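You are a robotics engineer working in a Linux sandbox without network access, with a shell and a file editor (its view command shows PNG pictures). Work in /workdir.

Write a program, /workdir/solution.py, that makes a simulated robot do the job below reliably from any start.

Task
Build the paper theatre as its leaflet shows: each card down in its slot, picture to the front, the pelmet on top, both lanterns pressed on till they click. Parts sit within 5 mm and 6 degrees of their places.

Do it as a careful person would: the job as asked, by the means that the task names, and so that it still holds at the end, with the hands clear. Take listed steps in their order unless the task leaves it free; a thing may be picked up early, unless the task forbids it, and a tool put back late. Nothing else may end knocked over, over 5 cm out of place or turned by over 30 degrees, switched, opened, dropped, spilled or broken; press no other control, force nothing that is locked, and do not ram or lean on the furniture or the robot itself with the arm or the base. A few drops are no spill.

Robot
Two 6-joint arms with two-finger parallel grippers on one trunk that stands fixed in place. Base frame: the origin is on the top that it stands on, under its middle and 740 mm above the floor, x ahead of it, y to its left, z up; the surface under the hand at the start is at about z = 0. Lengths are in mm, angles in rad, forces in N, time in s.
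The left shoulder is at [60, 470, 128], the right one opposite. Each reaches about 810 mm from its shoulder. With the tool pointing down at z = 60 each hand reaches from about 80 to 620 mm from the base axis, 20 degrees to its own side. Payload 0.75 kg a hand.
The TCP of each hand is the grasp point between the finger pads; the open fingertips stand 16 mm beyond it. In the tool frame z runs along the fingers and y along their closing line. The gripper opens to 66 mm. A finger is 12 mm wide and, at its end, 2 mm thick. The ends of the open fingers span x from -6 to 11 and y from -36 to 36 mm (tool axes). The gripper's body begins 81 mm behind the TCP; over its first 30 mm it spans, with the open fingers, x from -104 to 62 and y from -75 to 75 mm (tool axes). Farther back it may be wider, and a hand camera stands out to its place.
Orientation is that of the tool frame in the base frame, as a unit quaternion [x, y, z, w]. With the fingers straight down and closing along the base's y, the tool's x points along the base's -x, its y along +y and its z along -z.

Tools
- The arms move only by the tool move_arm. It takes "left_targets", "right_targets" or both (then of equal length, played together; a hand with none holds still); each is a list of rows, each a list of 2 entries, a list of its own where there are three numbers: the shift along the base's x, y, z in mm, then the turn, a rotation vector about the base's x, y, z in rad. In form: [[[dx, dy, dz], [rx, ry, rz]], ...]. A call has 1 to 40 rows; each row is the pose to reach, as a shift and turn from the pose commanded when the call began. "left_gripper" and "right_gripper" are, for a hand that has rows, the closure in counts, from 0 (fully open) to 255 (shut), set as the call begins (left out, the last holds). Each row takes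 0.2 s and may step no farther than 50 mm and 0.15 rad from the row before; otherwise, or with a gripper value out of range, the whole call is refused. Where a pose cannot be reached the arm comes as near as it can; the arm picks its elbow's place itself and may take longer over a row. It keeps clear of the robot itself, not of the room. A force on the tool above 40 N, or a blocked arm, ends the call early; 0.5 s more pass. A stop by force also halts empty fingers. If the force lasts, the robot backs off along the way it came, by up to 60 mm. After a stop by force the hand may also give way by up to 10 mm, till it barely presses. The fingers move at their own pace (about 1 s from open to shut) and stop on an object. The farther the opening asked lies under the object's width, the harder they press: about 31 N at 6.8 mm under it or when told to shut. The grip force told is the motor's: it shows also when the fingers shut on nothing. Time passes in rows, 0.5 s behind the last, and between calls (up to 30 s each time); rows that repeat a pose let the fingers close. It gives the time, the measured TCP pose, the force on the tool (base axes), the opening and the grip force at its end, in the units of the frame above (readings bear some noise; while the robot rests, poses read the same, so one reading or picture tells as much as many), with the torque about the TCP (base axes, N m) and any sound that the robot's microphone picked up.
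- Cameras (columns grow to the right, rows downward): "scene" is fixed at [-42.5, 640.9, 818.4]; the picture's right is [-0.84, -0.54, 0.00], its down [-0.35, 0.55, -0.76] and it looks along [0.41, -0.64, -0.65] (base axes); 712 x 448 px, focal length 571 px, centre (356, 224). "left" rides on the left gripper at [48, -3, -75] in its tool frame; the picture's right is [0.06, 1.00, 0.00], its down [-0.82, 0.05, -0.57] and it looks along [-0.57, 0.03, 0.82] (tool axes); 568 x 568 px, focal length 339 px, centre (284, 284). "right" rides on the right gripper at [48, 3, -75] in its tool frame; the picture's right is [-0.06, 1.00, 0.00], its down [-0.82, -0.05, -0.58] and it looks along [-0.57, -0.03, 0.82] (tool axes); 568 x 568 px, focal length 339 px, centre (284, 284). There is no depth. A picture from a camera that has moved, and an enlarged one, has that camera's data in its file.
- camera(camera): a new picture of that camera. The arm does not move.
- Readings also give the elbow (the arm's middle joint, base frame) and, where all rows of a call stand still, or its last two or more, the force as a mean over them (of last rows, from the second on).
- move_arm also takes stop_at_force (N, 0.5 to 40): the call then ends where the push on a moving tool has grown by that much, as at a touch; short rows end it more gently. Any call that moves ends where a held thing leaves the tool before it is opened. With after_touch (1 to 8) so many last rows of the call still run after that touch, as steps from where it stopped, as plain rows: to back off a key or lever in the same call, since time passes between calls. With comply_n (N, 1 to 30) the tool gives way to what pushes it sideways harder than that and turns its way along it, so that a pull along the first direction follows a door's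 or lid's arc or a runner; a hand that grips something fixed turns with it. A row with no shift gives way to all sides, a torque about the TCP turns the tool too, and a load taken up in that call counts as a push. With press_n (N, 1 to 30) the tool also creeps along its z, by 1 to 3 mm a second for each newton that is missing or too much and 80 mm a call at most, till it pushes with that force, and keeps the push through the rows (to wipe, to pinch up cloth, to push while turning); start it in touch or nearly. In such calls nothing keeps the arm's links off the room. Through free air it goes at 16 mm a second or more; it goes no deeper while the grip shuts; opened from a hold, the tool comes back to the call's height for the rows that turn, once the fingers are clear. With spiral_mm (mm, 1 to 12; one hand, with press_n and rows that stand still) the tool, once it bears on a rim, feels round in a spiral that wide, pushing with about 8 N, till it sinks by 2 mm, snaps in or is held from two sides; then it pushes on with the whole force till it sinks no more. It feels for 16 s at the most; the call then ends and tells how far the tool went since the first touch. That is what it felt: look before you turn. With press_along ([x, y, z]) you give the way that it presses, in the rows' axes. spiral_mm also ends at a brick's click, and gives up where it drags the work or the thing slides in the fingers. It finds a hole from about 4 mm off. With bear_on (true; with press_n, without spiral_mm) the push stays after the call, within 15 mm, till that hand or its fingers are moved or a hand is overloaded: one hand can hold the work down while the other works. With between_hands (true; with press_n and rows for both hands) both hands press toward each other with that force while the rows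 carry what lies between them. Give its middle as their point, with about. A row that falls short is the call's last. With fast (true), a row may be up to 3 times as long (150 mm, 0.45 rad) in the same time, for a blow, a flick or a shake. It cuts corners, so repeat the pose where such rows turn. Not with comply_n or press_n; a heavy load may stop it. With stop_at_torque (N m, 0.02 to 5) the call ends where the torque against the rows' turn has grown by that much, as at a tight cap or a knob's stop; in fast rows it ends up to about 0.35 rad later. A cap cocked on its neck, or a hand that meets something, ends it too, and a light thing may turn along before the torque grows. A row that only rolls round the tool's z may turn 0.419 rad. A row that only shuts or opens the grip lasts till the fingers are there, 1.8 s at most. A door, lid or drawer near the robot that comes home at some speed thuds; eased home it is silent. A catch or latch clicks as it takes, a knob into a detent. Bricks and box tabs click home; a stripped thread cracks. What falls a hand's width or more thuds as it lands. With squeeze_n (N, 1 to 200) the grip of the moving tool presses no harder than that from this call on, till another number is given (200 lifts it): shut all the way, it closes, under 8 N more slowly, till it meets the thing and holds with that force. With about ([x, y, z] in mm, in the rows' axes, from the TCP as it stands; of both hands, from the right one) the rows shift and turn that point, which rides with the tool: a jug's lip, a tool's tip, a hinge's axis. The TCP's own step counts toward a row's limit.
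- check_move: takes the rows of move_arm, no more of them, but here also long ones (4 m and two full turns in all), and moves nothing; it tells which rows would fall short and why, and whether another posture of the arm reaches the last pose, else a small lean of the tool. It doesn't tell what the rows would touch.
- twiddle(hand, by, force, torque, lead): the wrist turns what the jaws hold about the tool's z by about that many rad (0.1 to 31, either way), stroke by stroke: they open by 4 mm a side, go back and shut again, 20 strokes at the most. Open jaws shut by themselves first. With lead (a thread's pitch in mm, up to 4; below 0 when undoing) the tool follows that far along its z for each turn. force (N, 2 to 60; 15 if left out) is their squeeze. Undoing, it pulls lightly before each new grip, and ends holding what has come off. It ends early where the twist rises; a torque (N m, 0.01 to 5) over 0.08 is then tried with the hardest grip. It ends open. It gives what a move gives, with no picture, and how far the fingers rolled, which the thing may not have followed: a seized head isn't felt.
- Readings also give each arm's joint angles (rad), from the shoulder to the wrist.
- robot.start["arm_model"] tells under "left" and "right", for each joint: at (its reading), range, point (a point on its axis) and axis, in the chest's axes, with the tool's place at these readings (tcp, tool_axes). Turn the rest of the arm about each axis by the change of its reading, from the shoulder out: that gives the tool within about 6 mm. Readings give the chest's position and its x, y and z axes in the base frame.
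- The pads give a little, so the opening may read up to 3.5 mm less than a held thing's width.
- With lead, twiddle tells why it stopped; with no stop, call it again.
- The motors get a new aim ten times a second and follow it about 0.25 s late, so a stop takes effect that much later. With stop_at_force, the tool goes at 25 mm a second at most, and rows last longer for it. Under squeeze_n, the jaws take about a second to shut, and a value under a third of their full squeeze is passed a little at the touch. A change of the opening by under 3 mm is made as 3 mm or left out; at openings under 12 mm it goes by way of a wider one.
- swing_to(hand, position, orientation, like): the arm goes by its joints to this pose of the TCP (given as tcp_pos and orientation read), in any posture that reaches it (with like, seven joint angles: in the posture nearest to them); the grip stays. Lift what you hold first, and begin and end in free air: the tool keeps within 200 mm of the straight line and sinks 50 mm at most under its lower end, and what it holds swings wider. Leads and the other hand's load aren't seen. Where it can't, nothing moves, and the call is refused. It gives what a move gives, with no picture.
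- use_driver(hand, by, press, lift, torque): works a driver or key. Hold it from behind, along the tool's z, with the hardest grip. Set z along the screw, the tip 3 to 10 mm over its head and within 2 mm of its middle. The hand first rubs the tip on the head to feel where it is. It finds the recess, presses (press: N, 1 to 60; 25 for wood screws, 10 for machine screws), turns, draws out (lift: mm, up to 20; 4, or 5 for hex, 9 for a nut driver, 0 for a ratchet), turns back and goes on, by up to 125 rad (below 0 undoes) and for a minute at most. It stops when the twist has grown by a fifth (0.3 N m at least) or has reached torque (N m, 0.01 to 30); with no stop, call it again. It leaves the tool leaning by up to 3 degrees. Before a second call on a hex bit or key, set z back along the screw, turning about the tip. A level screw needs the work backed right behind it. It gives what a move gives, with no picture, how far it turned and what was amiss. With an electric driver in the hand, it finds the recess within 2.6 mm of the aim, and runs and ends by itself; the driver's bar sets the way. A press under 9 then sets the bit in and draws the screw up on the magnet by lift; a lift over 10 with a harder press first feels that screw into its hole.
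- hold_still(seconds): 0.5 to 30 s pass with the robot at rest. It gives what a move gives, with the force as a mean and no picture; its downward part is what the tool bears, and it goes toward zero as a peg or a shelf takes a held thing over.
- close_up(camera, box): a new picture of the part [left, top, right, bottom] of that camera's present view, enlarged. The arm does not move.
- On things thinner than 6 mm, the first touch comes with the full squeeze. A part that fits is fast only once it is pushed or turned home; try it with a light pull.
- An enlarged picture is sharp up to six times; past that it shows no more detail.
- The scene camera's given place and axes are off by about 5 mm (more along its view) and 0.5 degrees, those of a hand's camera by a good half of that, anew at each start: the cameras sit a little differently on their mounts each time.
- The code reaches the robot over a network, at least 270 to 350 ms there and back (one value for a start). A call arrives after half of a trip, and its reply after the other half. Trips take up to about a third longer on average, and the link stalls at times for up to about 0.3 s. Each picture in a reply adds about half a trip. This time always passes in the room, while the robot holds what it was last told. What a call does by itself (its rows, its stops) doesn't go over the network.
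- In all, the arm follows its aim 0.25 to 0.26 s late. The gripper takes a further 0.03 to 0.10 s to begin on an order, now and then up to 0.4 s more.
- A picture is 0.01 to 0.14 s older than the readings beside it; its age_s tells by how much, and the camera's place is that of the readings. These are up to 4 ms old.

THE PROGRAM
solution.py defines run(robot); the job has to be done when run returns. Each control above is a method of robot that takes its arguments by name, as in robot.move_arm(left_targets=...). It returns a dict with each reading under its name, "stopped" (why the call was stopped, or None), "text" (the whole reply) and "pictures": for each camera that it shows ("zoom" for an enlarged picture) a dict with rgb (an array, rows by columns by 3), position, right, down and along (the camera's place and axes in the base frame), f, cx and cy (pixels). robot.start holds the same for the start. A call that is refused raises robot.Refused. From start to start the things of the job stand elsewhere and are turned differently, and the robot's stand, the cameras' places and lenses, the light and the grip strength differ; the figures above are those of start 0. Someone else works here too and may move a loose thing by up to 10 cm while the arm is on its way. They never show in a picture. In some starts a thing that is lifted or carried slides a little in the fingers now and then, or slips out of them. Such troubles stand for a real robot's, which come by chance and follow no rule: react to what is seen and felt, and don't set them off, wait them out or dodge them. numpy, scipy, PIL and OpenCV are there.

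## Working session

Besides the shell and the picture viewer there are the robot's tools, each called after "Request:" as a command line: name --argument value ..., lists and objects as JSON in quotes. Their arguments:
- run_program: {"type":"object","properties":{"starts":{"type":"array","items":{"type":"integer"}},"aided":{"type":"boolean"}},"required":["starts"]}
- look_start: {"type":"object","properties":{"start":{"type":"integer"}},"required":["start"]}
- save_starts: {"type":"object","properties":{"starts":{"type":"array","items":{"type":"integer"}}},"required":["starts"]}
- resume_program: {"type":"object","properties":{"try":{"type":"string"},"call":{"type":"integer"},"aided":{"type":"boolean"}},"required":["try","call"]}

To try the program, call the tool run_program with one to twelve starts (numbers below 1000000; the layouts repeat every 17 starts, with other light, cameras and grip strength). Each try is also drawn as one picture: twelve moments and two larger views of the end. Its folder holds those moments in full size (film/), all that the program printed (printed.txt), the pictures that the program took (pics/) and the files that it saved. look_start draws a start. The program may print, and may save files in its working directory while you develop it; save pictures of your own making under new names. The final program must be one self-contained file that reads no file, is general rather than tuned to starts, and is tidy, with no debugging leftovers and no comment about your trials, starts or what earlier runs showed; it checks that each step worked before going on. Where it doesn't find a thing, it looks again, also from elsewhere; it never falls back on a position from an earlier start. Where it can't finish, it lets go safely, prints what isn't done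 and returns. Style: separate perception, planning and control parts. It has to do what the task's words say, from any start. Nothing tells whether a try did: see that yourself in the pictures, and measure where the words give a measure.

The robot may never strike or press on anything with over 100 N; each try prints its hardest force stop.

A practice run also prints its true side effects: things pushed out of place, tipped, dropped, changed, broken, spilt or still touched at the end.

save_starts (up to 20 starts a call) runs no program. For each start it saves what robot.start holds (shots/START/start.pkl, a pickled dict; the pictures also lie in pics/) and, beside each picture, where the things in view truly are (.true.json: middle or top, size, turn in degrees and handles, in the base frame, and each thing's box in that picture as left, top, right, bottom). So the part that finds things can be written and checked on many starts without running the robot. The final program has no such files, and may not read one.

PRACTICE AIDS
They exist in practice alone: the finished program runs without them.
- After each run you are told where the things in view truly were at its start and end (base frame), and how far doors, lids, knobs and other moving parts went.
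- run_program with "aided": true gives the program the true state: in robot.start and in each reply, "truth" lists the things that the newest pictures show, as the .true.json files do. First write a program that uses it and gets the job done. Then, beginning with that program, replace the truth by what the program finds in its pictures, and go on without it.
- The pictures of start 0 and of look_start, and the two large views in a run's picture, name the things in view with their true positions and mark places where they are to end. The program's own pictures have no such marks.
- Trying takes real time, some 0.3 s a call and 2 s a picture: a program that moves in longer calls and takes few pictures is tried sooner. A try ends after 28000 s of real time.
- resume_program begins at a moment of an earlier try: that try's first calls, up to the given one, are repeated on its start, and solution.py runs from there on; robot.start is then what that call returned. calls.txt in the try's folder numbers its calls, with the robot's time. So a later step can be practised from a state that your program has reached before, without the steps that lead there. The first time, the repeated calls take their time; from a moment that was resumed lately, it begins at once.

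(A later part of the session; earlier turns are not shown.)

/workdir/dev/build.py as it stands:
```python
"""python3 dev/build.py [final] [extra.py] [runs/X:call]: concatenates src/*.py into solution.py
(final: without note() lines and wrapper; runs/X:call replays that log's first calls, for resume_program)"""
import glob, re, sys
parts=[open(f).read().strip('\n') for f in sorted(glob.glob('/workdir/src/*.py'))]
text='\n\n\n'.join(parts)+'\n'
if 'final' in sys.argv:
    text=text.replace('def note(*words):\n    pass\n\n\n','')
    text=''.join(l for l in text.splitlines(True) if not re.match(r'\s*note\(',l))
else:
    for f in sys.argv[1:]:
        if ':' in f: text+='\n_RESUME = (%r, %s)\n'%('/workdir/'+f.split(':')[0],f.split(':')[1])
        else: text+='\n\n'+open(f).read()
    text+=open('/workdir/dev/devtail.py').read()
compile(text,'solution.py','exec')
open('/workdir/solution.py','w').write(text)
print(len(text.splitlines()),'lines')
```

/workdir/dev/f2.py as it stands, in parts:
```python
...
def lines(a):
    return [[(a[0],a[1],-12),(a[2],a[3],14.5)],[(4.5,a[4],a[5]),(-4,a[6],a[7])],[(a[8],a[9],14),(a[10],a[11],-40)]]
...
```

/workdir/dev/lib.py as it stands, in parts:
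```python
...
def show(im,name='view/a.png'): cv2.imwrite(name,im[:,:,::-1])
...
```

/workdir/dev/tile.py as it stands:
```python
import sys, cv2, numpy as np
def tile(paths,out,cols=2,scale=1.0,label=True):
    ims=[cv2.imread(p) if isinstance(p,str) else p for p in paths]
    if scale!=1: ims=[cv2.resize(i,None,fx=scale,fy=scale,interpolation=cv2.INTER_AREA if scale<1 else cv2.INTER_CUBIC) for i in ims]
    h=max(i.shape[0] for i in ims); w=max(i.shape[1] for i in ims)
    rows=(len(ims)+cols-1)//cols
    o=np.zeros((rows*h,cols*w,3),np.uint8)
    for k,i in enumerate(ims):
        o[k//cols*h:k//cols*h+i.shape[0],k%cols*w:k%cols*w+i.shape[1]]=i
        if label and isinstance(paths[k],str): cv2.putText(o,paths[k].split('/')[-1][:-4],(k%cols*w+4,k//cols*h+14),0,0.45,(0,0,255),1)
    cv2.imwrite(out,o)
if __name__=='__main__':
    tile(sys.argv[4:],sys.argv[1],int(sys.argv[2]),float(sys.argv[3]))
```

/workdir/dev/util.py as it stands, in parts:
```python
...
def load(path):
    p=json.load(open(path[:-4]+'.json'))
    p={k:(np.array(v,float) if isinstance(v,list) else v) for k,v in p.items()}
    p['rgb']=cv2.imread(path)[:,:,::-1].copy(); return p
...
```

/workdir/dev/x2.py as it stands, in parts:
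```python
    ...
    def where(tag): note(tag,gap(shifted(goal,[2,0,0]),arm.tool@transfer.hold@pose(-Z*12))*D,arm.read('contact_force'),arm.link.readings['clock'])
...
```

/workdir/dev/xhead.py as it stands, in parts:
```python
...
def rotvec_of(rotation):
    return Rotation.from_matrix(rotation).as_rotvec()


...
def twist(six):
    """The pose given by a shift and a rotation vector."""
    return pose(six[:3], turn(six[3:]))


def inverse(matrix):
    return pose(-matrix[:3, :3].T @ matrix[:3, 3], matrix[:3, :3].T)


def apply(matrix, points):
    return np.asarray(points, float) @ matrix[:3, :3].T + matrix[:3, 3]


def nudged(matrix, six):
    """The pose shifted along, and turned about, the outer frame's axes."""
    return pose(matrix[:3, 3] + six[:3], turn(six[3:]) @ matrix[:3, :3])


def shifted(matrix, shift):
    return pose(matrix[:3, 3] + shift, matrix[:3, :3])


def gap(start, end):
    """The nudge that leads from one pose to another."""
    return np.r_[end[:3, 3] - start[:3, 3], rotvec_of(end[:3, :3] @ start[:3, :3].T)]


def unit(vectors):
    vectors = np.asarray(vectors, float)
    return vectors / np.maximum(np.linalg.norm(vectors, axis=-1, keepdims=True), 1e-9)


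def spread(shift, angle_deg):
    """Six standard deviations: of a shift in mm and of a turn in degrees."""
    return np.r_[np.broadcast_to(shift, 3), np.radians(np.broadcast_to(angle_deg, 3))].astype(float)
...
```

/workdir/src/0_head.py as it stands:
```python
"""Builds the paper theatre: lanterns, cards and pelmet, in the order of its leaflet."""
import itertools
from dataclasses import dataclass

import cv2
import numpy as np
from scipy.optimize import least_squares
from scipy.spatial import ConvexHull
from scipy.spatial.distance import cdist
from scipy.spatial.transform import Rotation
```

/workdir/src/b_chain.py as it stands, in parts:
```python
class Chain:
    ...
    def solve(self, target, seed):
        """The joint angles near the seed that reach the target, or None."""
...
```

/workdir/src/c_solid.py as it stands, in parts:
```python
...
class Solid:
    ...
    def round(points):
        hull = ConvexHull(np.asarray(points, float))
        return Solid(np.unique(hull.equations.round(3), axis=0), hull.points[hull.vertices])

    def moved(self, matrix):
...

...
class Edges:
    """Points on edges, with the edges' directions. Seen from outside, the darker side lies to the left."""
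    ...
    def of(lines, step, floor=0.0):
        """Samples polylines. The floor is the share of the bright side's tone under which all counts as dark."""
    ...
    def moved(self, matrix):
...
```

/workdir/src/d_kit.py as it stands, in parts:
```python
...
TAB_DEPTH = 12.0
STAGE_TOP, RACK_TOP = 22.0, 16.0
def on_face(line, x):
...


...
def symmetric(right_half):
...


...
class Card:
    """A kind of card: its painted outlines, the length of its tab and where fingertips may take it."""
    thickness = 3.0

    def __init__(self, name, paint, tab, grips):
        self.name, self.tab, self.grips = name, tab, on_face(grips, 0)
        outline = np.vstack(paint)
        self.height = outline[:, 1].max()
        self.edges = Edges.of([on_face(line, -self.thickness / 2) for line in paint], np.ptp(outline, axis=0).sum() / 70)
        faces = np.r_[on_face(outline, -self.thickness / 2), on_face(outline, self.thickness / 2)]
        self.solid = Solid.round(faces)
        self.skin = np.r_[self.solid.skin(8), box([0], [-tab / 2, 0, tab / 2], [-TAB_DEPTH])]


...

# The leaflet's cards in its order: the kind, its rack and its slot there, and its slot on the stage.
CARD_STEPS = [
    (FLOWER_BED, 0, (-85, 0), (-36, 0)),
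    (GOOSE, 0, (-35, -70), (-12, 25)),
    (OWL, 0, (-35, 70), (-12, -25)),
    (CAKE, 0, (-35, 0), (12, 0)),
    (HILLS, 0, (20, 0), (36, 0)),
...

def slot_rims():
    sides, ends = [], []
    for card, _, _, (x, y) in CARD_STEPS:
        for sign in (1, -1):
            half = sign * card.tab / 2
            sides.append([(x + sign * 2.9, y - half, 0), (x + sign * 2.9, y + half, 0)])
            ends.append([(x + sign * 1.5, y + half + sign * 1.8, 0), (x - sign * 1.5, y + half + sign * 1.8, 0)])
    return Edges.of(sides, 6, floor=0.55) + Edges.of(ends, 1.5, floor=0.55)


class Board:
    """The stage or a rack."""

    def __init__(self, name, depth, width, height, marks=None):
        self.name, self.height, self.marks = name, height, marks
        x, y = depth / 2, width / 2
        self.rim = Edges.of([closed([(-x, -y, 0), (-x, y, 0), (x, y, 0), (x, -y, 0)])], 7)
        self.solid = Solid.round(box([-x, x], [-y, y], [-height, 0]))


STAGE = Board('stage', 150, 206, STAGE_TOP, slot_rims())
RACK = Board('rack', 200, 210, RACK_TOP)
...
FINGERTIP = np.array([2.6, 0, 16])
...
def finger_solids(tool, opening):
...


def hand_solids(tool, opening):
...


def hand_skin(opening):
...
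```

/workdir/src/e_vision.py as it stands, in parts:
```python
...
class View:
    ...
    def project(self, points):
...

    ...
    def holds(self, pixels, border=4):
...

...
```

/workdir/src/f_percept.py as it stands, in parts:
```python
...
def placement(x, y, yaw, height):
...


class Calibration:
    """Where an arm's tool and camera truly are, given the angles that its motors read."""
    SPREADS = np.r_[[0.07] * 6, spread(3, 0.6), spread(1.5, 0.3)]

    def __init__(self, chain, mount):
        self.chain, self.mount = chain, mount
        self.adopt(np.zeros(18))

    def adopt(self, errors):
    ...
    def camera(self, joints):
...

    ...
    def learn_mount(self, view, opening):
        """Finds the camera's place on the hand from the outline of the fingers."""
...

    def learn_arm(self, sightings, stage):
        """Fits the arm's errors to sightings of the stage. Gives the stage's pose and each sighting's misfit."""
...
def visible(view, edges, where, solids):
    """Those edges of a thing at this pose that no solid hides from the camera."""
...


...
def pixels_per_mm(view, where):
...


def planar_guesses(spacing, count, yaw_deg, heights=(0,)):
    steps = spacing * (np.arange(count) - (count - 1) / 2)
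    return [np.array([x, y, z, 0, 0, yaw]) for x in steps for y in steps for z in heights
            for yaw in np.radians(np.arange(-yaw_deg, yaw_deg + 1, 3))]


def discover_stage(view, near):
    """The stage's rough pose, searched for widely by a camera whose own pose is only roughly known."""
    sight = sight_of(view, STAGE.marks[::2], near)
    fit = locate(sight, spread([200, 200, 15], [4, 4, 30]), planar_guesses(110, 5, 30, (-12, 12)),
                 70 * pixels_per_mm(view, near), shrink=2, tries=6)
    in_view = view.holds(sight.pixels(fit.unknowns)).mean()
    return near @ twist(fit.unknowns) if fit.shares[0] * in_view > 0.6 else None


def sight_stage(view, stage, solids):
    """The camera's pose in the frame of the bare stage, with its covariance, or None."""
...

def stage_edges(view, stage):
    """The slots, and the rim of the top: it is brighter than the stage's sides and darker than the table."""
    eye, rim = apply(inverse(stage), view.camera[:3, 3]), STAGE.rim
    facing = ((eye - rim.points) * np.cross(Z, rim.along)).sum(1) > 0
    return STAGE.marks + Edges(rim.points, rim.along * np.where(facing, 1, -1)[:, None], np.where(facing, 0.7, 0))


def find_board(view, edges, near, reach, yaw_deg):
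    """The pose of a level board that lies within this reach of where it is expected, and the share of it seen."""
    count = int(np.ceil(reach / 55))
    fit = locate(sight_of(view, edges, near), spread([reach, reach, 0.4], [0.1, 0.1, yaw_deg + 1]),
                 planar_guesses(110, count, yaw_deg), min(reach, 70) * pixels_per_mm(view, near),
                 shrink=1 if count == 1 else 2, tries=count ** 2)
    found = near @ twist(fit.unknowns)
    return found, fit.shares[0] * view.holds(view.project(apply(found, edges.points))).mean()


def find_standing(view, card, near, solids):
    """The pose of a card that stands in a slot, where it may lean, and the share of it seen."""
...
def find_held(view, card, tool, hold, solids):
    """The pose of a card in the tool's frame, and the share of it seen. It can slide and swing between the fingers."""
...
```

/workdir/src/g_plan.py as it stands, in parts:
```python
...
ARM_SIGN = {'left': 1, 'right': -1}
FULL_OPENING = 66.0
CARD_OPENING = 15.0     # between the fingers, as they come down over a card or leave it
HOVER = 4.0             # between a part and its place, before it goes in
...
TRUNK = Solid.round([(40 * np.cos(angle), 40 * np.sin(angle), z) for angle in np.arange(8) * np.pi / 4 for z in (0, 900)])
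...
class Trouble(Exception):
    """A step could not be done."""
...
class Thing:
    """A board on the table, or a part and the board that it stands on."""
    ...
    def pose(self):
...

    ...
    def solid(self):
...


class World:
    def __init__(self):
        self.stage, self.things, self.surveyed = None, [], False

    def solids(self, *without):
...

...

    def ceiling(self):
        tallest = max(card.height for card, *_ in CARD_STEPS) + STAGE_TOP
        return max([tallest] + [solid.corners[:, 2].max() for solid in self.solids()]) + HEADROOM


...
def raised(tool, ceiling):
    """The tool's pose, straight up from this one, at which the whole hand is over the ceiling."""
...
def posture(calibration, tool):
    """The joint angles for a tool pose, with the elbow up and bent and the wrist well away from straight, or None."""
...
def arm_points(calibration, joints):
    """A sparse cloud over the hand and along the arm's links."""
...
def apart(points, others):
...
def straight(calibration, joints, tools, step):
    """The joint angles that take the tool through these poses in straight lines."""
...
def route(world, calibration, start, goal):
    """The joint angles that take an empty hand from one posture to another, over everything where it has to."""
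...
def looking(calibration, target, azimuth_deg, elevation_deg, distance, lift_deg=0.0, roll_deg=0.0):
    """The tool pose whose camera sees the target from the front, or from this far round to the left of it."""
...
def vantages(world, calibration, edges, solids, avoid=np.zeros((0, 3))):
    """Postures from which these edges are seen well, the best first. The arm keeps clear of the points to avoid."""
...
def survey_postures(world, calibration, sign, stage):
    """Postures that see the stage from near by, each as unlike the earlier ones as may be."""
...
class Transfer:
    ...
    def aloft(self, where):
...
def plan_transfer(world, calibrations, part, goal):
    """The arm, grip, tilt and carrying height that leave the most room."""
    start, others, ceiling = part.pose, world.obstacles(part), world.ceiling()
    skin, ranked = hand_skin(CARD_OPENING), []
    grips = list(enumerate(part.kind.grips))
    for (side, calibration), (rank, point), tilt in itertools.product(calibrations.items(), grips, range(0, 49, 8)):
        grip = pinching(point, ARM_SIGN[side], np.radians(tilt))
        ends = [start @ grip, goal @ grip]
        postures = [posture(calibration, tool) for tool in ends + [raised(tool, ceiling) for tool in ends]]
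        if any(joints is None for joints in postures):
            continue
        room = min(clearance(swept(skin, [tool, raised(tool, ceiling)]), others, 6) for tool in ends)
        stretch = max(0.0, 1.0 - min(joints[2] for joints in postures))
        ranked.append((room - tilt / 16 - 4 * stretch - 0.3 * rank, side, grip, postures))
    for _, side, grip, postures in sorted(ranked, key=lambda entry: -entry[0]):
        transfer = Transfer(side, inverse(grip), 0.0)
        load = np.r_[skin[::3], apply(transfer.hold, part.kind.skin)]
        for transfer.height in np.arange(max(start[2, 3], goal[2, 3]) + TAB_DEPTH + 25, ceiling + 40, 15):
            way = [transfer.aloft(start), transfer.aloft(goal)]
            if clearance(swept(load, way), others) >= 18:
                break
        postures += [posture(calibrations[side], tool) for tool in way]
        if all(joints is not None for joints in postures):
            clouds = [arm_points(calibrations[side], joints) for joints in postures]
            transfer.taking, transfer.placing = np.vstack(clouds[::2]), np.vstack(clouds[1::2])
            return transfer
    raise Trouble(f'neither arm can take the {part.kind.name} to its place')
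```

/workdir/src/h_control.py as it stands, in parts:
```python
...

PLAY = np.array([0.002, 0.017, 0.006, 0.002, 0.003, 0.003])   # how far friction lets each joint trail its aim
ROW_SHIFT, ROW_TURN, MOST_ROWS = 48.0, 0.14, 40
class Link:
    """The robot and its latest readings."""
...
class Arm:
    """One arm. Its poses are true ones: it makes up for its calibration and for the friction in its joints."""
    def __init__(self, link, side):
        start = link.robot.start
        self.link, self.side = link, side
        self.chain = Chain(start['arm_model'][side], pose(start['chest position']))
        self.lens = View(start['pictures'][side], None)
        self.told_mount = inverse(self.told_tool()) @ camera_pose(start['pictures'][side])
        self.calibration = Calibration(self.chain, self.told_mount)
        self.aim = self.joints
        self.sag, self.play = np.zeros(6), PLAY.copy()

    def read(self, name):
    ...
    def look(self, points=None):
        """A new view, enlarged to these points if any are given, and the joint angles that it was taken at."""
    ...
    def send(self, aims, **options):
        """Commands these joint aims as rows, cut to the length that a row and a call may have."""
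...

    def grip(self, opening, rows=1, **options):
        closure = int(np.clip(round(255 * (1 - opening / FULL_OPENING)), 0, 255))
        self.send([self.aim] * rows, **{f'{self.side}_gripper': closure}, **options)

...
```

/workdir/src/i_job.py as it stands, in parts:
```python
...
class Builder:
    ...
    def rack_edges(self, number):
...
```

View /workdir/view/a.png

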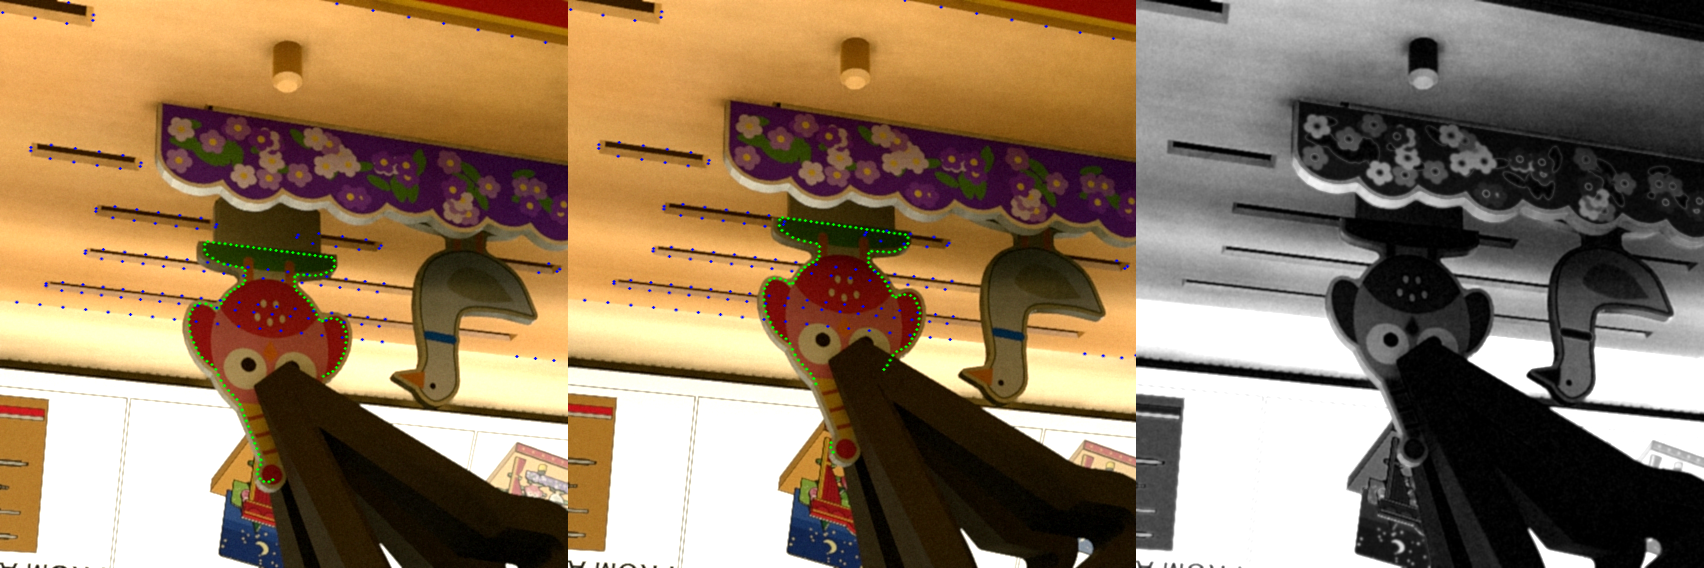

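```bash
cd /workdir && cat dev/cal12.py && cat > /tmp/a.py <<'E'
exec(open('/workdir/dev/lib.py').read())
D=pickle.load(open('runs/008_start12/log.pkl','rb')); ims=[]
for i,e in enumerate(D['log']):
    if e['pictures'] and ('lantern' in e['tag'] or 'pelmet' in e['tag']):
        p=list(e['pictures'].values())[0]; print(i,e['tag'],np.round(p['position']),p['f']); ims.append(cv2.resize(np.clip(p['rgb'][::-1,::-1]*1.2,0,255).astype(np.uint8),(400,400),interpolation=cv2.INTER_AREA))
ims+=[ims[0]*0]*(-len(ims)%3)
show(np.vstack([np.hstack(ims[i:i+3]) for i in range(0,len(ims),3)]))
E
python3 /tmp/a.py
```

```text
exec(open('dev/lib.py').read())
OUT=pickle.load(open('dev/c1.pkl','rb')); CAL={}
for h in('right','left'):
    ch,m0,mount,rows=OUT['005_start12',h]
    Wt=[np.linalg.cholesky(np.linalg.inv(r[2]*.1+np.diag(spread(.1,.02)**2))).T for r in rows]
    sp=np.r_[[.07]*6,spread(3,.6),spread(1.5,.3)]
    def tool(x,q,ch=ch): return twist(x[6:12])@ch.forward(q+x[:6])@twist(x[12:])
    x=least_squares(lambda y:np.r_[np.concatenate([w@gap(np.eye(4),inverse(r[1])@tool(y*sp,r[0])@mount) for r,w in zip(rows,Wt)]),y],np.zeros(18)).x*sp
    CAL[h]=(ch,m0,mount,x,tool)
def truecam(l):
    h=l['k']['camera']; ch,m0,mount,x,tool=CAL[h]; p=list(l['pictures'].values())[0]
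    q=ch.solve(told(p)@inverse(m0),np.array(l['last'][h+'_joint angles'])[ch.moving])
    return View(p,tool(x,q)@mount)
def rect2(v,T,y0,y1,z0,z1,s,x=-1.5):
    a,b=np.meshgrid(y1-(np.arange(int((y1-y0)*s))+.5)/s,z1-(np.arange(int((z1-z0)*s))+.5)/s)
    q=(v.project(apply(T,np.stack([a*0+x,a,b],-1)))-.5).astype(np.float32)
    return np.clip(cv2.remap(v.rgb,q,None,cv2.INTER_CUBIC)*1.5,0,255).astype(np.uint8)
def gridded(im,y1,z1,s,step=5):
    im=im.copy(); o=im.copy(); H,W=im.shape[:2]
    for y in range(int(np.floor(y1/step))*step,int(y1-W/s),-step):
        u=int(round((y1-y)*s)); cv2.line(o,(u,0),(u,H),(0,255,255) if y else (255,255,255))
    for z in range(int(np.floor(z1/step))*step,int(z1-H/s),-step):
        u=int(round((z1-z)*s)); cv2.line(o,(0,u),(W,u),(0,255,255) if z else (255,255,255))
    im=cv2.addWeighted(im,.72,o,.28,0)
    for y in range(int(np.floor(y1/10))*10,int(y1-W/s),-10): cv2.putText(im,str(y),(int((y1-y)*s)-9,H-3),0,.4,(0,0,255))
    for z in range(int(np.floor(z1/10))*10,int(z1-H/s),-10): cv2.putText(im,str(z),(1,int((z1-z)*s)+4),0,.4,(0,0,255))
    return im
def row(ims):
    h=max(i.shape[0] for i in ims); return np.hstack([np.pad(i,((h-i.shape[0],0),(0,4),(0,0))) for i in ims])
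def col(rs):
    w=max(r.shape[1] for r in rs); return np.vstack([np.pad(r,((0,4),(0,w-r.shape[1]),(0,0))) for r in rs])
def rackpose(x,y,lean=0): return pose([x,y,10],turn([0,lean,0]))@pose([0,0,6])
9 red pelmet -348 [ 110. -290.  230.] 575.4
10 yellow lantern -270 [ 110. -290.  230.] 3059.7
11 yellow lantern -376 [ 110. -290.  230.] 3059.7
20 red pelmet -348 [ 166. -252.  252.] 546.1
21 yellow lantern -270 [ 166. -251.  252.] 2604.9
22 yellow lantern -376 [ 166. -251.  252.] 3011.9
25 red pelmet -348 [ 119. -234.  137.] 516.8
26 yellow lantern -270 [ 119. -234.  136.] 2215.6
27 yellow lantern -376 [ 120. -234.  136.] 2920.6
```

View /workdir/view/a.png

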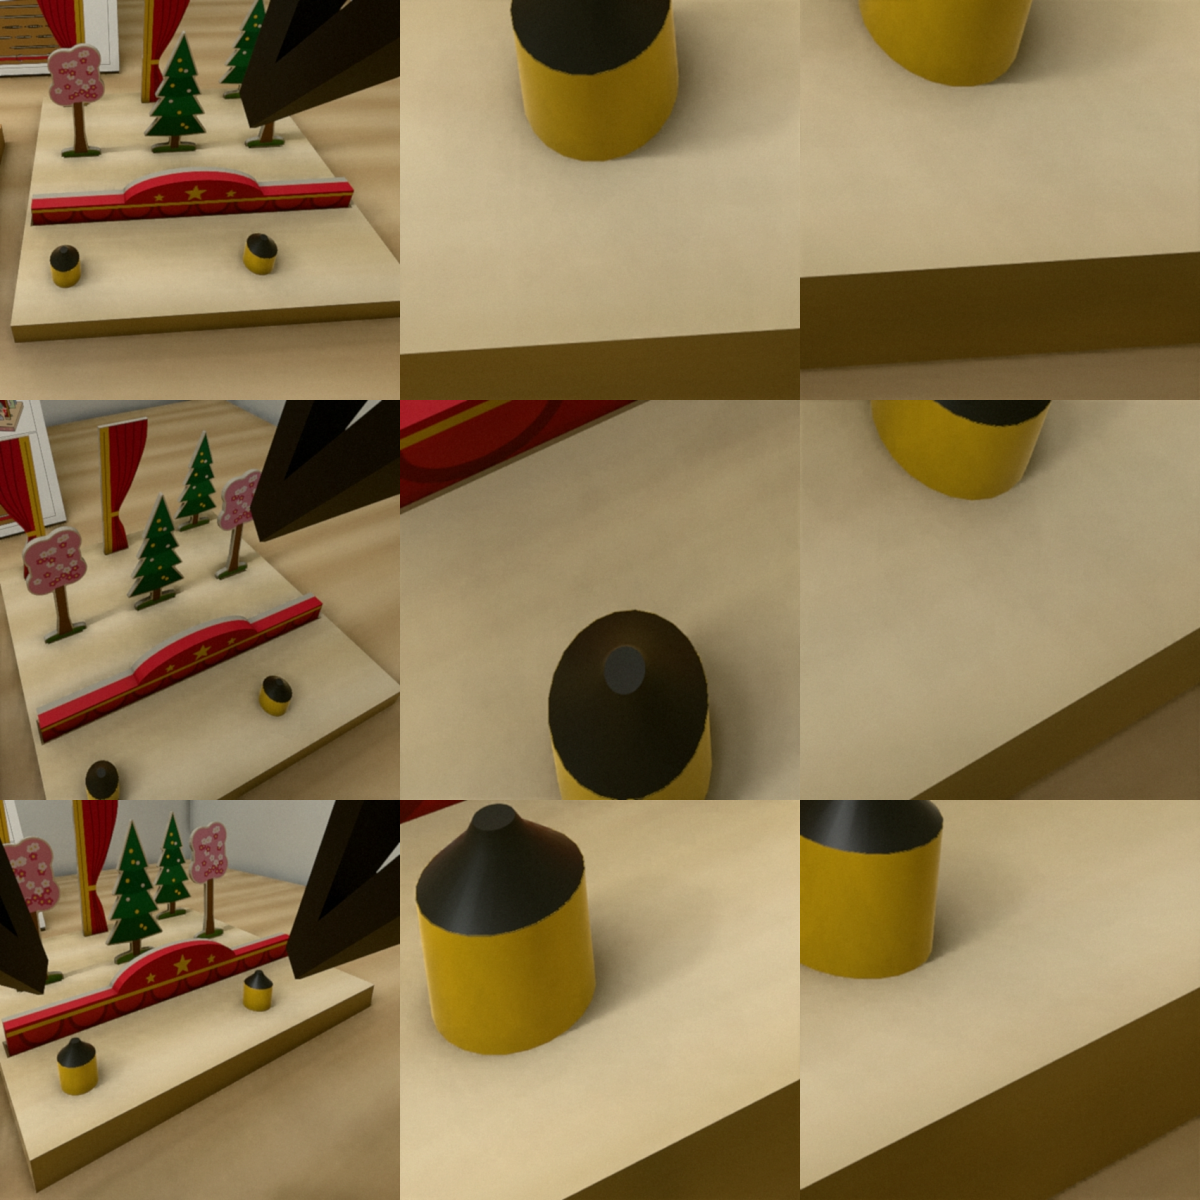

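```bash
cd /workdir && cp -r src /tmp/src_011 && python3 - <<'E'
p='src/h_control.py'; s=open(p).read()
s=s.replace("PLAY = np.array([0.002, 0.017, 0.006, 0.002, 0.003, 0.003])","PLAY = np.array([0.002, 0.017, 0.007, 0.002, 0.003, 0.002])")
s=s.replace("        self.sag, self.play = np.zeros(6), PLAY.copy()\n","        self.sag = np.zeros(6)\n")
s=s[:s.index("    def grip(self")]+'''    def closure(self, opening):
        return {f'{self.side}_gripper': int(np.clip(round(255 * (1 - opening / FULL_OPENING)), 0, 255))}

    def grip(self, opening, rows=2, **options):
        self.send([self.aim] * rows, **self.closure(opening), **options)

    def drive(self, path, free=True, rest=1, **options):
        """Takes the joints through these angles, leading each by its play. In free air it learns how they sag."""
        joints, aims = self.joints, []
        lead = np.clip((self.aim - joints - self.sag) / PLAY, -1, 1)
        for goal in path:
            before, lead = lead, np.where(np.abs(goal - joints) > 0.0005, np.sign(goal - joints), lead)
            if not aims and np.abs((lead - before) * PLAY).max() > 0.01:
                aims.append(joints + self.sag + lead * PLAY)
            aims.append(goal + self.sag + lead * PLAY)
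            joints = goal
        reply = self.send(aims + aims[-1:] * rest, **options)
        if reply['stopped']:
            raise Trouble(f'the {self.side} arm was {reply["stopped"]}')
        if free:
            self.sag = self.sag + 0.7 * np.where(np.abs(lead) == 1, joints - self.joints, 0)

    def follow(self, tools, step=40.0, **options):
        """Moves the tool through these poses in straight lines."""
        self.drive(straight(self.calibration, self.joints, tools, step), **options)

    def nudge(self, point, shift, rotvec=(0, 0, 0)):
        """Shifts a point that rides with the tool. The wrist follows turns only coarsely, so none is added unasked."""
        command, jacobian = self.chain.jacobian(self.aim)
        at = self.calibration.tool(self.aim) @ pose(point)
        slopes = np.array([gap(at, self.calibration.tool(self.aim + step) @ pose(point))[:3]
                           for step in 1e-3 * np.linalg.inv(jacobian).T]).T * 1e3
        change = np.r_[np.linalg.solve(slopes[:, :3], shift - slopes[:, 3:] @ rotvec), rotvec]
        aim = self.chain.solve(nudged(command, change), self.aim)
        if aim is None:
            raise Trouble(f'the {self.side} arm cannot reach that far')
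        rows = list(np.linspace(self.aim, aim, int(np.linalg.norm(shift) / 2.5) + 2)[1:])
        return self.send(rows + [aim])

    def miss(self, tool, point):
        """The shift and turn that would bring the tool, at a point that rides with it, to this pose."""
        return gap(self.tool @ pose(point), tool @ pose(point))

    def align(self, tool, point, tolerance, tries=9):
        """Edges toward a pose, never upward, till it is within the tolerance. Tells whether it is."""
        for attempt in range(tries + 1):
            miss = self.miss(tool, point)
            miss[2] = min(miss[2], 0)
            askew = np.abs(miss[3:]) > tolerance[3:] * (1 if attempt < tries / 2 else 1.6)
            done = not askew.any() and (np.abs(miss[:3]) <= tolerance[:3]).all()
            note('    align', self.miss(tool, point) * [1, 1, 1, 57, 57, 57])
            if done or attempt == tries:
                return done
            self.nudge(point, 0.8 * miss[:3] * (np.abs(miss[:3]) > tolerance[:3] / 2), miss[3:] * askew)

    def lower(self, point, height, slack=1.0):
        """Lowers a point that rides with the tool to this height, or till it bears on something. Gives its height."""
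        start = apply(self.tool, point)
        stride = 0.01 * np.linalg.norm(start[:2] - self.chain.points[0, :2])
        now, command = start[2], start[2]
        while now > height + 0.8 and now - command < 1.5 * slack * stride:
            step = min(stride, now - height + 1)
            if self.nudge(point, -Z * step)['stopped']:
                break
            now, command = apply(self.tool, point)[2], command - step
            note('    lower', apply(self.tool, point) - np.r_[start[:2], height], now - command, self.read('contact_force'))
        return apply(self.tool, point)[2]
'''
open(p,'w').write(s)

p='src/f_percept.py'; s=open(p).read()
a=s.index('def stage_edges'); b=s.index('def find_board')
s=s[:a]+'''def stage_edges(view, stage, filled):
    """The free slots, and the rim of the top: it is brighter than the stage's sides and darker than the table."""
    eye, rim = apply(inverse(stage), view.camera[:3, 3]), STAGE.rim
    facing = ((eye - rim.points) * np.cross(Z, rim.along)).sum(1) > 0
    edges = Edges(rim.points, rim.along * np.where(facing, 1, -1)[:, None], np.where(facing, 0.7, 0))
    for card, _, _, slot in CARD_STEPS[filled:]:
        edges += slot_rim(card, *slot)
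    return edges


def find_stage(view, near, filled, solids, reach=5):
    """The pose of the stage, with this many cards in it, as this camera has it, or None."""
    edges = visible(view, stage_edges(view, near, filled), near, solids)
    edges = edges[view.holds(view.project(apply(near, edges.points)), -reach * pixels_per_mm(view, near))]
    if len(edges) < 30:
        return None
    found, share = find_board(view, edges, near, reach, min(reach // 2, 21))
    note('  stage', gap(near, found) * [1, 1, 1, 57, 57, 57], share, len(edges))
    return found if share > 0.45 else None


'''+s[b:]
s=s.replace("spread([reach, reach, 0.4], [0.1, 0.1, yaw_deg + 1])","spread([reach, reach, 0.7], [0.15, 0.15, yaw_deg + 1])")
s=s.replace('''            for yaw in np.radians(np.arange(-yaw_deg, yaw_deg + 1, 3))]''','''            for yaw in np.radians(3 * np.arange(-(yaw_deg // 3), yaw_deg // 3 + 1))]''')
open(p,'w').write(s)

p='src/d_kit.py'; s=open(p).read()
a=s.index('def slot_rims'); b=s.index('class Board')
s=s[:a]+'''def slot_rim(card, x, y):
    half = card.tab / 2
    sides = [[(x + sign * 2.9, y - sign * half, 0), (x + sign * 2.9, y + sign * half, 0)] for sign in (1, -1)]
    ends = [[(x + sign * across, y + sign * (half + 1.8), 0) for across in (1.5, -1.5)] for sign in (1, -1)]
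    return Edges.of(sides, 6, floor=0.55) + Edges.of(ends, 1.5, floor=0.55)


'''+s[b:]
s=s.replace('''    def __init__(self, name, depth, width, height, marks=None):
        self.name, self.height, self.marks = name, height, marks''','''    def __init__(self, name, depth, width, height):
        self.name, self.height = name, height''')
s=s.replace("STAGE = Board('stage', 150, 206, STAGE_TOP, slot_rims())","STAGE = Board('stage', 150, 206, STAGE_TOP)\nSLOT_RIMS = functools.reduce(Edges.__add__, [slot_rim(card, *slot) for card, _, _, slot in CARD_STEPS])")
open(p,'w').write(s)
p='src/f_percept.py'; s=open(p).read(); s=s.replace('STAGE.marks','SLOT_RIMS'); open(p,'w').write(s)
p='src/0_head.py'; s=open(p).read(); s=s.replace('import itertools','import functools\nimport itertools'); open(p,'w').write(s)
p='src/g_plan.py'; s=open(p).read()
s=s.replace("CARD_OPENING = 15.0     # between the fingers, as they come down over a card or leave it","CARD_OPENING = 14.0     # between the fingers, as they come down over a card or leave it")
s=s.replace('''    def ceiling(self):''','''    def cards_on_stage(self):
        return sum(thing.board is self.stage and thing.kind in (card for card, *_ in CARD_STEPS) for thing in self.things)

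    def ceiling(self):''')
s=s.replace('''        for transfer.height in np.arange(max(start[2, 3], goal[2, 3]) + TAB_DEPTH + 25, ceiling + 40, 15):''','''        tallest = max(thing.solid.corners[:, 2].max() for thing in world.things if world.stage in (thing, thing.board))
        for transfer.height in np.arange(tallest + TAB_DEPTH + 22, ceiling + 45, 10):''')
open(p,'w').write(s)
E
cat > src/i_crew.py <<'E'
# ======================================================================================================
# The job: both arms together, and getting to know the table
# ======================================================================================================

SURVEY_VIEWS = 7
LOOKOUTS = [('right', 290, -110), ('left', 290, 110), ('right', 330, -330), ('left', 330, 330)]


def note(*words):
    pass


class Crew:
    """Both arms, and what they know of the table."""

    def __init__(self, robot):
        link = Link(robot)
        self.arms = {side: Arm(link, side) for side in ARM_SIGN}
        self.world = World()

    def other(self, arm):
        return self.arms['left' if arm.side == 'right' else 'right']

    def arm_beside(self, where):
        return self.arms['left' if where[1, 3] > self.world.stage.pose[1, 3] else 'right']

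    def hiders(self, viewer, *without):
        """What may stand in this arm's line of sight."""
        other = self.other(viewer)
        parts = [thing.solid for thing in self.world.things if thing.board is not None and thing not in without]
        return parts + [TRUNK] + finger_solids(viewer.tool, viewer.opening) + hand_solids(other.tool, other.opening)

    def rise(self, arm):
        high = raised(arm.tool, self.world.ceiling())
        if high[2, 3] - arm.tool[2, 3] > 15:
            arm.follow([shifted(arm.tool, Z * 15), high], step=25, free=False)

    def park(self, arm):
        parked = pose([280, ARM_SIGN[arm.side] * 480, 290], np.c_[-X, Y, -Z])
        self.travel(arm, posture(arm.calibration, parked), make_way=False, rest=0)

    def travel(self, arm, goal, opening=FULL_OPENING, make_way=True, rest=4):
        """Takes an empty hand over everything to this posture; the other arm makes way if it must."""
        path, other = route(self.world, arm.calibration, arm.joints, goal), self.other(arm)
        passed = np.vstack([arm_points(arm.calibration, joints) for joints in path[::2] + [goal]])
        if make_way and not apart(passed, arm_points(other.calibration, other.joints)):
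            self.park(other)
        arm.sag = np.zeros(6)
        arm.drive(path, rest=rest, **arm.closure(opening))
        if np.abs(arm.joints - goal).max() > 0.15:
            raise Trouble(f'the {arm.side} arm did not get where it was sent')


class Survey:
    """Finds the stage, learns the arms' errors from it, and finds the racks."""

    def __init__(self, crew):
        self.crew, self.world = crew, crew.world

    def discover_stage(self):
        for side, x, y in LOOKOUTS:
            arm, near = self.crew.arms[side], placement(x, y, 0, STAGE_TOP)
            tool = looking(arm.calibration, near[:3, 3], 35 * ARM_SIGN[side], 68, 430, 8)
            self.crew.travel(arm, posture(arm.calibration, tool))
            found = discover_stage(arm.look()[0], near)
            if found is not None:
                return level(found)
        raise Trouble('the stage is nowhere in sight')

    def calibrate(self, arm, stage):
        """Learns the arm's errors from views of the stage. Gives the stage's pose as this arm has it."""
        calibration, sightings, mounted = arm.calibration, [], False
        for goal in survey_postures(self.world, calibration, ARM_SIGN[arm.side], stage):
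            self.crew.travel(arm, goal)
            view, joints = arm.look()
            mounted = mounted or calibration.learn_mount(view, arm.opening)
            view.camera = calibration.camera(joints)
            seen = sight_stage(view, stage, finger_solids(arm.tool, arm.opening)) if mounted else None
            if seen is None:
                note('not seen', mounted)
                continue
            sightings.append((joints, *seen))
            stage, misfits = calibration.learn_arm(sightings, stage)
            if len(sightings) == SURVEY_VIEWS:
                note('calibrate', arm.side, stage[:3, 3], misfits)
                return stage
        raise Trouble(f'the {arm.side} camera does not see the stage well enough')

    def find_racks(self):
        racks = {}
        for side, aside in (('left', 240), ('right', -240), ('left', 400), ('right', -400)):
            arm, near = self.crew.arms[side], self.world.stage.pose @ pose([20, aside, RACK_TOP - STAGE_TOP])
            goal = next(vantages(self.world, arm.calibration, RACK.rim.moved(near), []), None)
            if goal is None:
                continue
            self.crew.travel(arm, goal)
            view = arm.look()[0]
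            found, share, number = max([(*find_board(view, rack_edges(number), near, 160, 21), number)
                                        for number in {0, 1} - set(racks)], key=lambda entry: entry[1])
            note('rack', number, found[:3, 3], share)
            if share > 0.5:
                racks[number] = Thing(RACK, level(found, RACK_TOP))
            if len(racks) == 2:
                return racks
        raise Trouble('the racks are not in sight')

    def carry_out(self):
        world, right, left = self.world, self.crew.arms['right'], self.crew.arms['left']
        self.crew.park(left)
        stage = self.calibrate(right, self.discover_stage())
        stage_for_left = self.calibrate(left, stage)
        left.calibration.base = stage @ inverse(stage_for_left) @ left.calibration.base
        world.stage = Thing(STAGE, stage)
        world.things.append(world.stage)
        racks = self.find_racks()
        world.cards = [Thing(card, pose([*slot, 0]), racks[rack]) for card, rack, slot, _ in CARD_STEPS]
        world.pelmet = Thing(PELMET, pose([*PELMET_SLOT, 0]), racks[1])
        world.things += [racks[0], racks[1], *world.cards, world.pelmet]
        world.surveyed = True
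E
git rm -q --cached nothing 2>/dev/null; rm src/i_job.py
cat > src/j_job.py <<'E'
# ======================================================================================================
# The job: taking each part to its place
# ======================================================================================================

ATTEMPTS = 7


class Errand:
    """One arm takes a part to its place on the stage, while the other arm's camera watches."""

    def __init__(self, crew, part, place):
        self.crew, self.world, self.part, self.kind, self.place = crew, crew.world, part, part.kind, place
        self.stage = self.world.stage.pose    # as the carrying arm has it
        self.tie = np.eye(4)                  # from the watching arm's world to the carrying arm's
        self.transfer = plan_transfer(self.world, {side: arm.calibration for side, arm in crew.arms.items()}, part, self.goal)
        self.arm = crew.arms[self.transfer.side]
        self.viewer = crew.other(self.arm)
        note('plan', self.kind.name, self.arm.side, 'tilt', np.degrees(np.arccos(-self.transfer.hold[2, 2])), self.transfer.height)

    @property
    def goal(self):
        return self.stage @ self.place

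    @property
    def held(self):
        return self.arm.tool @ self.transfer.hold

    def tool_over_goal(self, gap_under):
        """The tool's pose with the part this far short of entering."""
        return self.transfer.tool(shifted(self.goal, Z * (TAB_DEPTH + gap_under)))

    def vantage(self):
        hover = self.tool_over_goal(HOVER)
        hiders = self.world.solids(self.part, self.world.stage) + hand_solids(hover, self.kind.thickness)
        edges = self.kind.edges.moved(hover @ self.transfer.hold)
        for joints in vantages(self.world, self.viewer.calibration, edges, hiders, self.transfer.placing):
            return joints
        raise Trouble(f'the place of the {self.kind.name} cannot be watched')

    def take(self):
        arm, transfer = self.arm, self.transfer
        taking = transfer.tool(self.part.pose)
        self.crew.travel(arm, posture(arm.calibration, raised(taking, self.world.ceiling())), self.kind.opening + 5, rest=1)
        above = shifted(taking, Z * (self.part.solid.corners[:, 2].max() - apply(taking, FINGERTIP)[2] + 12))
        arm.follow([above])
        arm.align(above, FINGERTIP, spread([2, 3, 9], 2), 3)
        arm.follow([shifted(taking, Z * 3)], step=12)
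        arm.align(taking, FINGERTIP, spread([1.2, 2, 1.5], 1.5), 5)
        arm.grip(0, 3)
        note('gripped', arm.opening, arm.miss(taking, FINGERTIP) * [1, 1, 1, 57, 57, 57])
        if arm.opening < self.kind.thickness - 2.2:
            raise Trouble(f'the {self.kind.name} is not in its rack')
        slide = gap(np.eye(4), inverse(self.held) @ self.part.pose)
        transfer.hold = transfer.hold @ twist(slide * [0, 1, 1, 1, 0, 0])
        arm.follow([shifted(arm.tool, Z * 18)], step=6, free=False, rest=0)
        self.world.things.remove(self.part)

    def watch(self):
        """An enlarged view of the part in the hand."""
        view = self.viewer.look(apply(self.held, self.kind.solid.corners) + 22 * unit(self.kind.solid.corners - self.kind.solid.corners.mean(0)))[0]
        view.camera = self.tie @ view.camera
        return view

    def see_stage(self, arm, reach=5):
        hiders = self.crew.hiders(arm) + [self.kind.solid.moved(self.held)]
        return find_stage(arm.look()[0], self.world.stage.pose, self.world.cards_on_stage(), hiders, reach)

    def see_hold(self):
        hold, share = find_held(self.watch(), self.kind, self.arm.tool, self.transfer.hold, self.crew.hiders(self.viewer))
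        note('  held', gap(np.eye(4), inverse(self.transfer.hold) @ hold) * [1, 1, 1, 57, 57, 57], share)
        if share < 0.4:
            raise Trouble(f'the {self.kind.name} is not seen in the hand')
        self.transfer.hold = hold

    def measure(self):
        """Finds the stage with both cameras, and the part in the hand."""
        own, watched = self.see_stage(self.arm), self.see_stage(self.viewer)
        if own is None or watched is None:
            raise Trouble('the stage is not seen')
        self.stage, self.tie = own, own @ inverse(watched)
        self.world.stage.local = level(own)
        self.see_hold()

    def enter(self):
        """Lowers the part into its place. Tells whether it went in."""
        arm, foot = self.arm, apply(self.transfer.hold, -Z * TAB_DEPTH)
        arm.follow([self.tool_over_goal(HOVER + 3)], step=5)
        yaw_deg = min(1.0, np.degrees(0.5 / self.kind.tab * 2))
        arm.align(self.tool_over_goal(HOVER), foot, spread([0.5, 0.8, 2], [min(1.0, 1.5 * yaw_deg), 0.9, yaw_deg]))
        bottom = self.goal[2, 3] - TAB_DEPTH
        if arm.lower(foot, bottom + TAB_DEPTH - 5) > bottom + TAB_DEPTH - 3:
            return False
        arm.lower(foot, bottom + 0.5)
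        self.see_hold()
        off = gap(self.goal, self.held)
        note('  home', off * [1, 1, 1, 57, 57, 57])
        return off[2] + np.linalg.norm(off[3:5]) * self.kind.tab / 2 < TAB_DEPTH / 2

    def let_go(self):
        self.arm.grip(self.kind.opening)
        self.part.board, self.part.local = self.world.stage, self.place
        self.world.things.append(self.part)
        self.crew.rise(self.arm)

    def check(self):
        view = self.viewer.look(apply(self.goal, self.kind.solid.corners) + 22 * unit(self.kind.solid.corners - self.kind.solid.corners.mean(0)))[0]
        view.camera = self.tie @ view.camera
        found, share = find_standing(view, self.kind, self.goal, self.crew.hiders(self.viewer, self.part))
        note('placed', self.kind.name, gap(self.goal, found) * [1, 1, 1, 57, 57, 57], share)

    def carry_out(self):
        crew, arm, viewer, transfer, start = self.crew, self.arm, self.viewer, self.transfer, self.part.pose
        vantage = self.vantage()
        if apart(arm_points(viewer.calibration, vantage), transfer.taking):
            crew.travel(viewer, vantage, rest=0)
        elif not apart(arm_points(viewer.calibration, viewer.joints), np.r_[transfer.taking, transfer.placing]):
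            crew.park(viewer)
        self.take()
        arm.follow([transfer.aloft(start), transfer.aloft(self.goal)], step=30, rest=2)
        if np.abs(viewer.joints - vantage).max() > 0.15:
            crew.travel(viewer, vantage, make_way=False, rest=0)
        self.see_stage(arm)
        for _ in range(ATTEMPTS):
            arm.follow([self.tool_over_goal(HOVER + 14)], step=15, rest=3)
            self.measure()
            if self.enter():
                break
            arm.follow([self.tool_over_goal(HOVER + 24)], step=8, free=False, rest=0)
        else:
            raise Trouble(f'the {self.kind.name} does not go in')
        self.let_go()
        self.check()


class Builder:
    def __init__(self, robot):
        self.crew = Crew(robot)
        self.world = self.crew.world

    def build(self):
        Survey(self.crew).carry_out()
        for part, (_, _, _, slot) in zip(self.world.cards, CARD_STEPS):
            Errand(self.crew, part, pose([*slot, 0])).carry_out()
        self.crew.link_end()


def run(robot):
    Builder(robot).build()
E
python3 - <<'E'
p='/workdir/src/j_job.py'; s=open(p).read(); s=s.replace("        self.crew.link_end()\n","        self.crew.arms['left'].look()\n"); open(p,'w').write(s)
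p='/workdir/src/f_percept.py'; s=open(p).read()
s=s.replace('''class Calibration:''','''def level(board, height=STAGE_TOP):
    return placement(*board[:2, 3], rotvec_of(board[:3, :3])[2], height)


class Calibration:''')
s=s.replace('''def find_board(''','''def rack_edges(number):
    edges = RACK.rim
    for card, rack, slot, _ in CARD_STEPS:
        if rack == number:
            edges += card.edges[::4].moved(pose([*slot, 0]))
    return edges


def find_board(''')
open(p,'w').write(s)
p='/workdir/src/d_kit.py'; s=open(p).read()
s=s.replace('''    thickness = 3.0

    def __init__(self, name, paint, tab, grips):
        self.name, self.tab, self.grips = name, tab, on_face(grips, 0)
''','''
    def __init__(self, name, paint, tab, grips, thickness=3.0):
        self.name, self.tab, self.grips, self.thickness = name, tab, on_face(grips, 0), thickness
        self.opening = thickness + 11
''')
s=s.replace('''
# The leaflet's cards''','''PELMET = Card('pelmet', [symmetric([(100, 0), (100, 14), (43, 14), (38, 21), (25, 27), (10, 29.6)])], 200, [(0, 13)], 11.0)
PELMET_SLOT = (-35, 0)

# The leaflet's cards''')
open(p,'w').write(s)
p='/workdir/src/g_plan.py'; s=open(p).read()
s=s.replace("CARD_OPENING = 14.0     # between the fingers, as they come down over a card or leave it\n","").replace("hand_skin(CARD_OPENING)","hand_skin(part.kind.opening)")
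s=s.replace("        self.stage, self.things, self.surveyed = None, [], False\n","        self.stage, self.cards, self.pelmet, self.things, self.surveyed = None, [], None, [], False\n")
s=s.replace("        return sum(thing.board is self.stage and thing.kind in (card for card, *_ in CARD_STEPS) for thing in self.things)","        return sum(card.board is self.stage for card in self.cards)")
open(p,'w').write(s)
E
python3 dev/build.py && python3 -c "
exec(open('/workdir/dev/lib.py').read())
b=attempt('runs/011_start12',36); print('\n'.join(n for n in _NOTES if 'DIFFERS' not in n))"
```

```text
1412 lines
[17] calibrate right [ 295.58 -102.68   22.  ] [2.08 1.92 3.07 1.53 1.47 2.23 2.  ]
[32] calibrate left [ 286.51 -116.65   22.  ] [4.36 3.06 3.3  2.73 5.74 3.94 3.35]
[34] rack 0 [310.42 136.18  16.06] 0.87
[36] rack 1 [ 318.1  -340.78   15.79] 0.82
[36] plan flower bed left tilt 24.00 76.00
```

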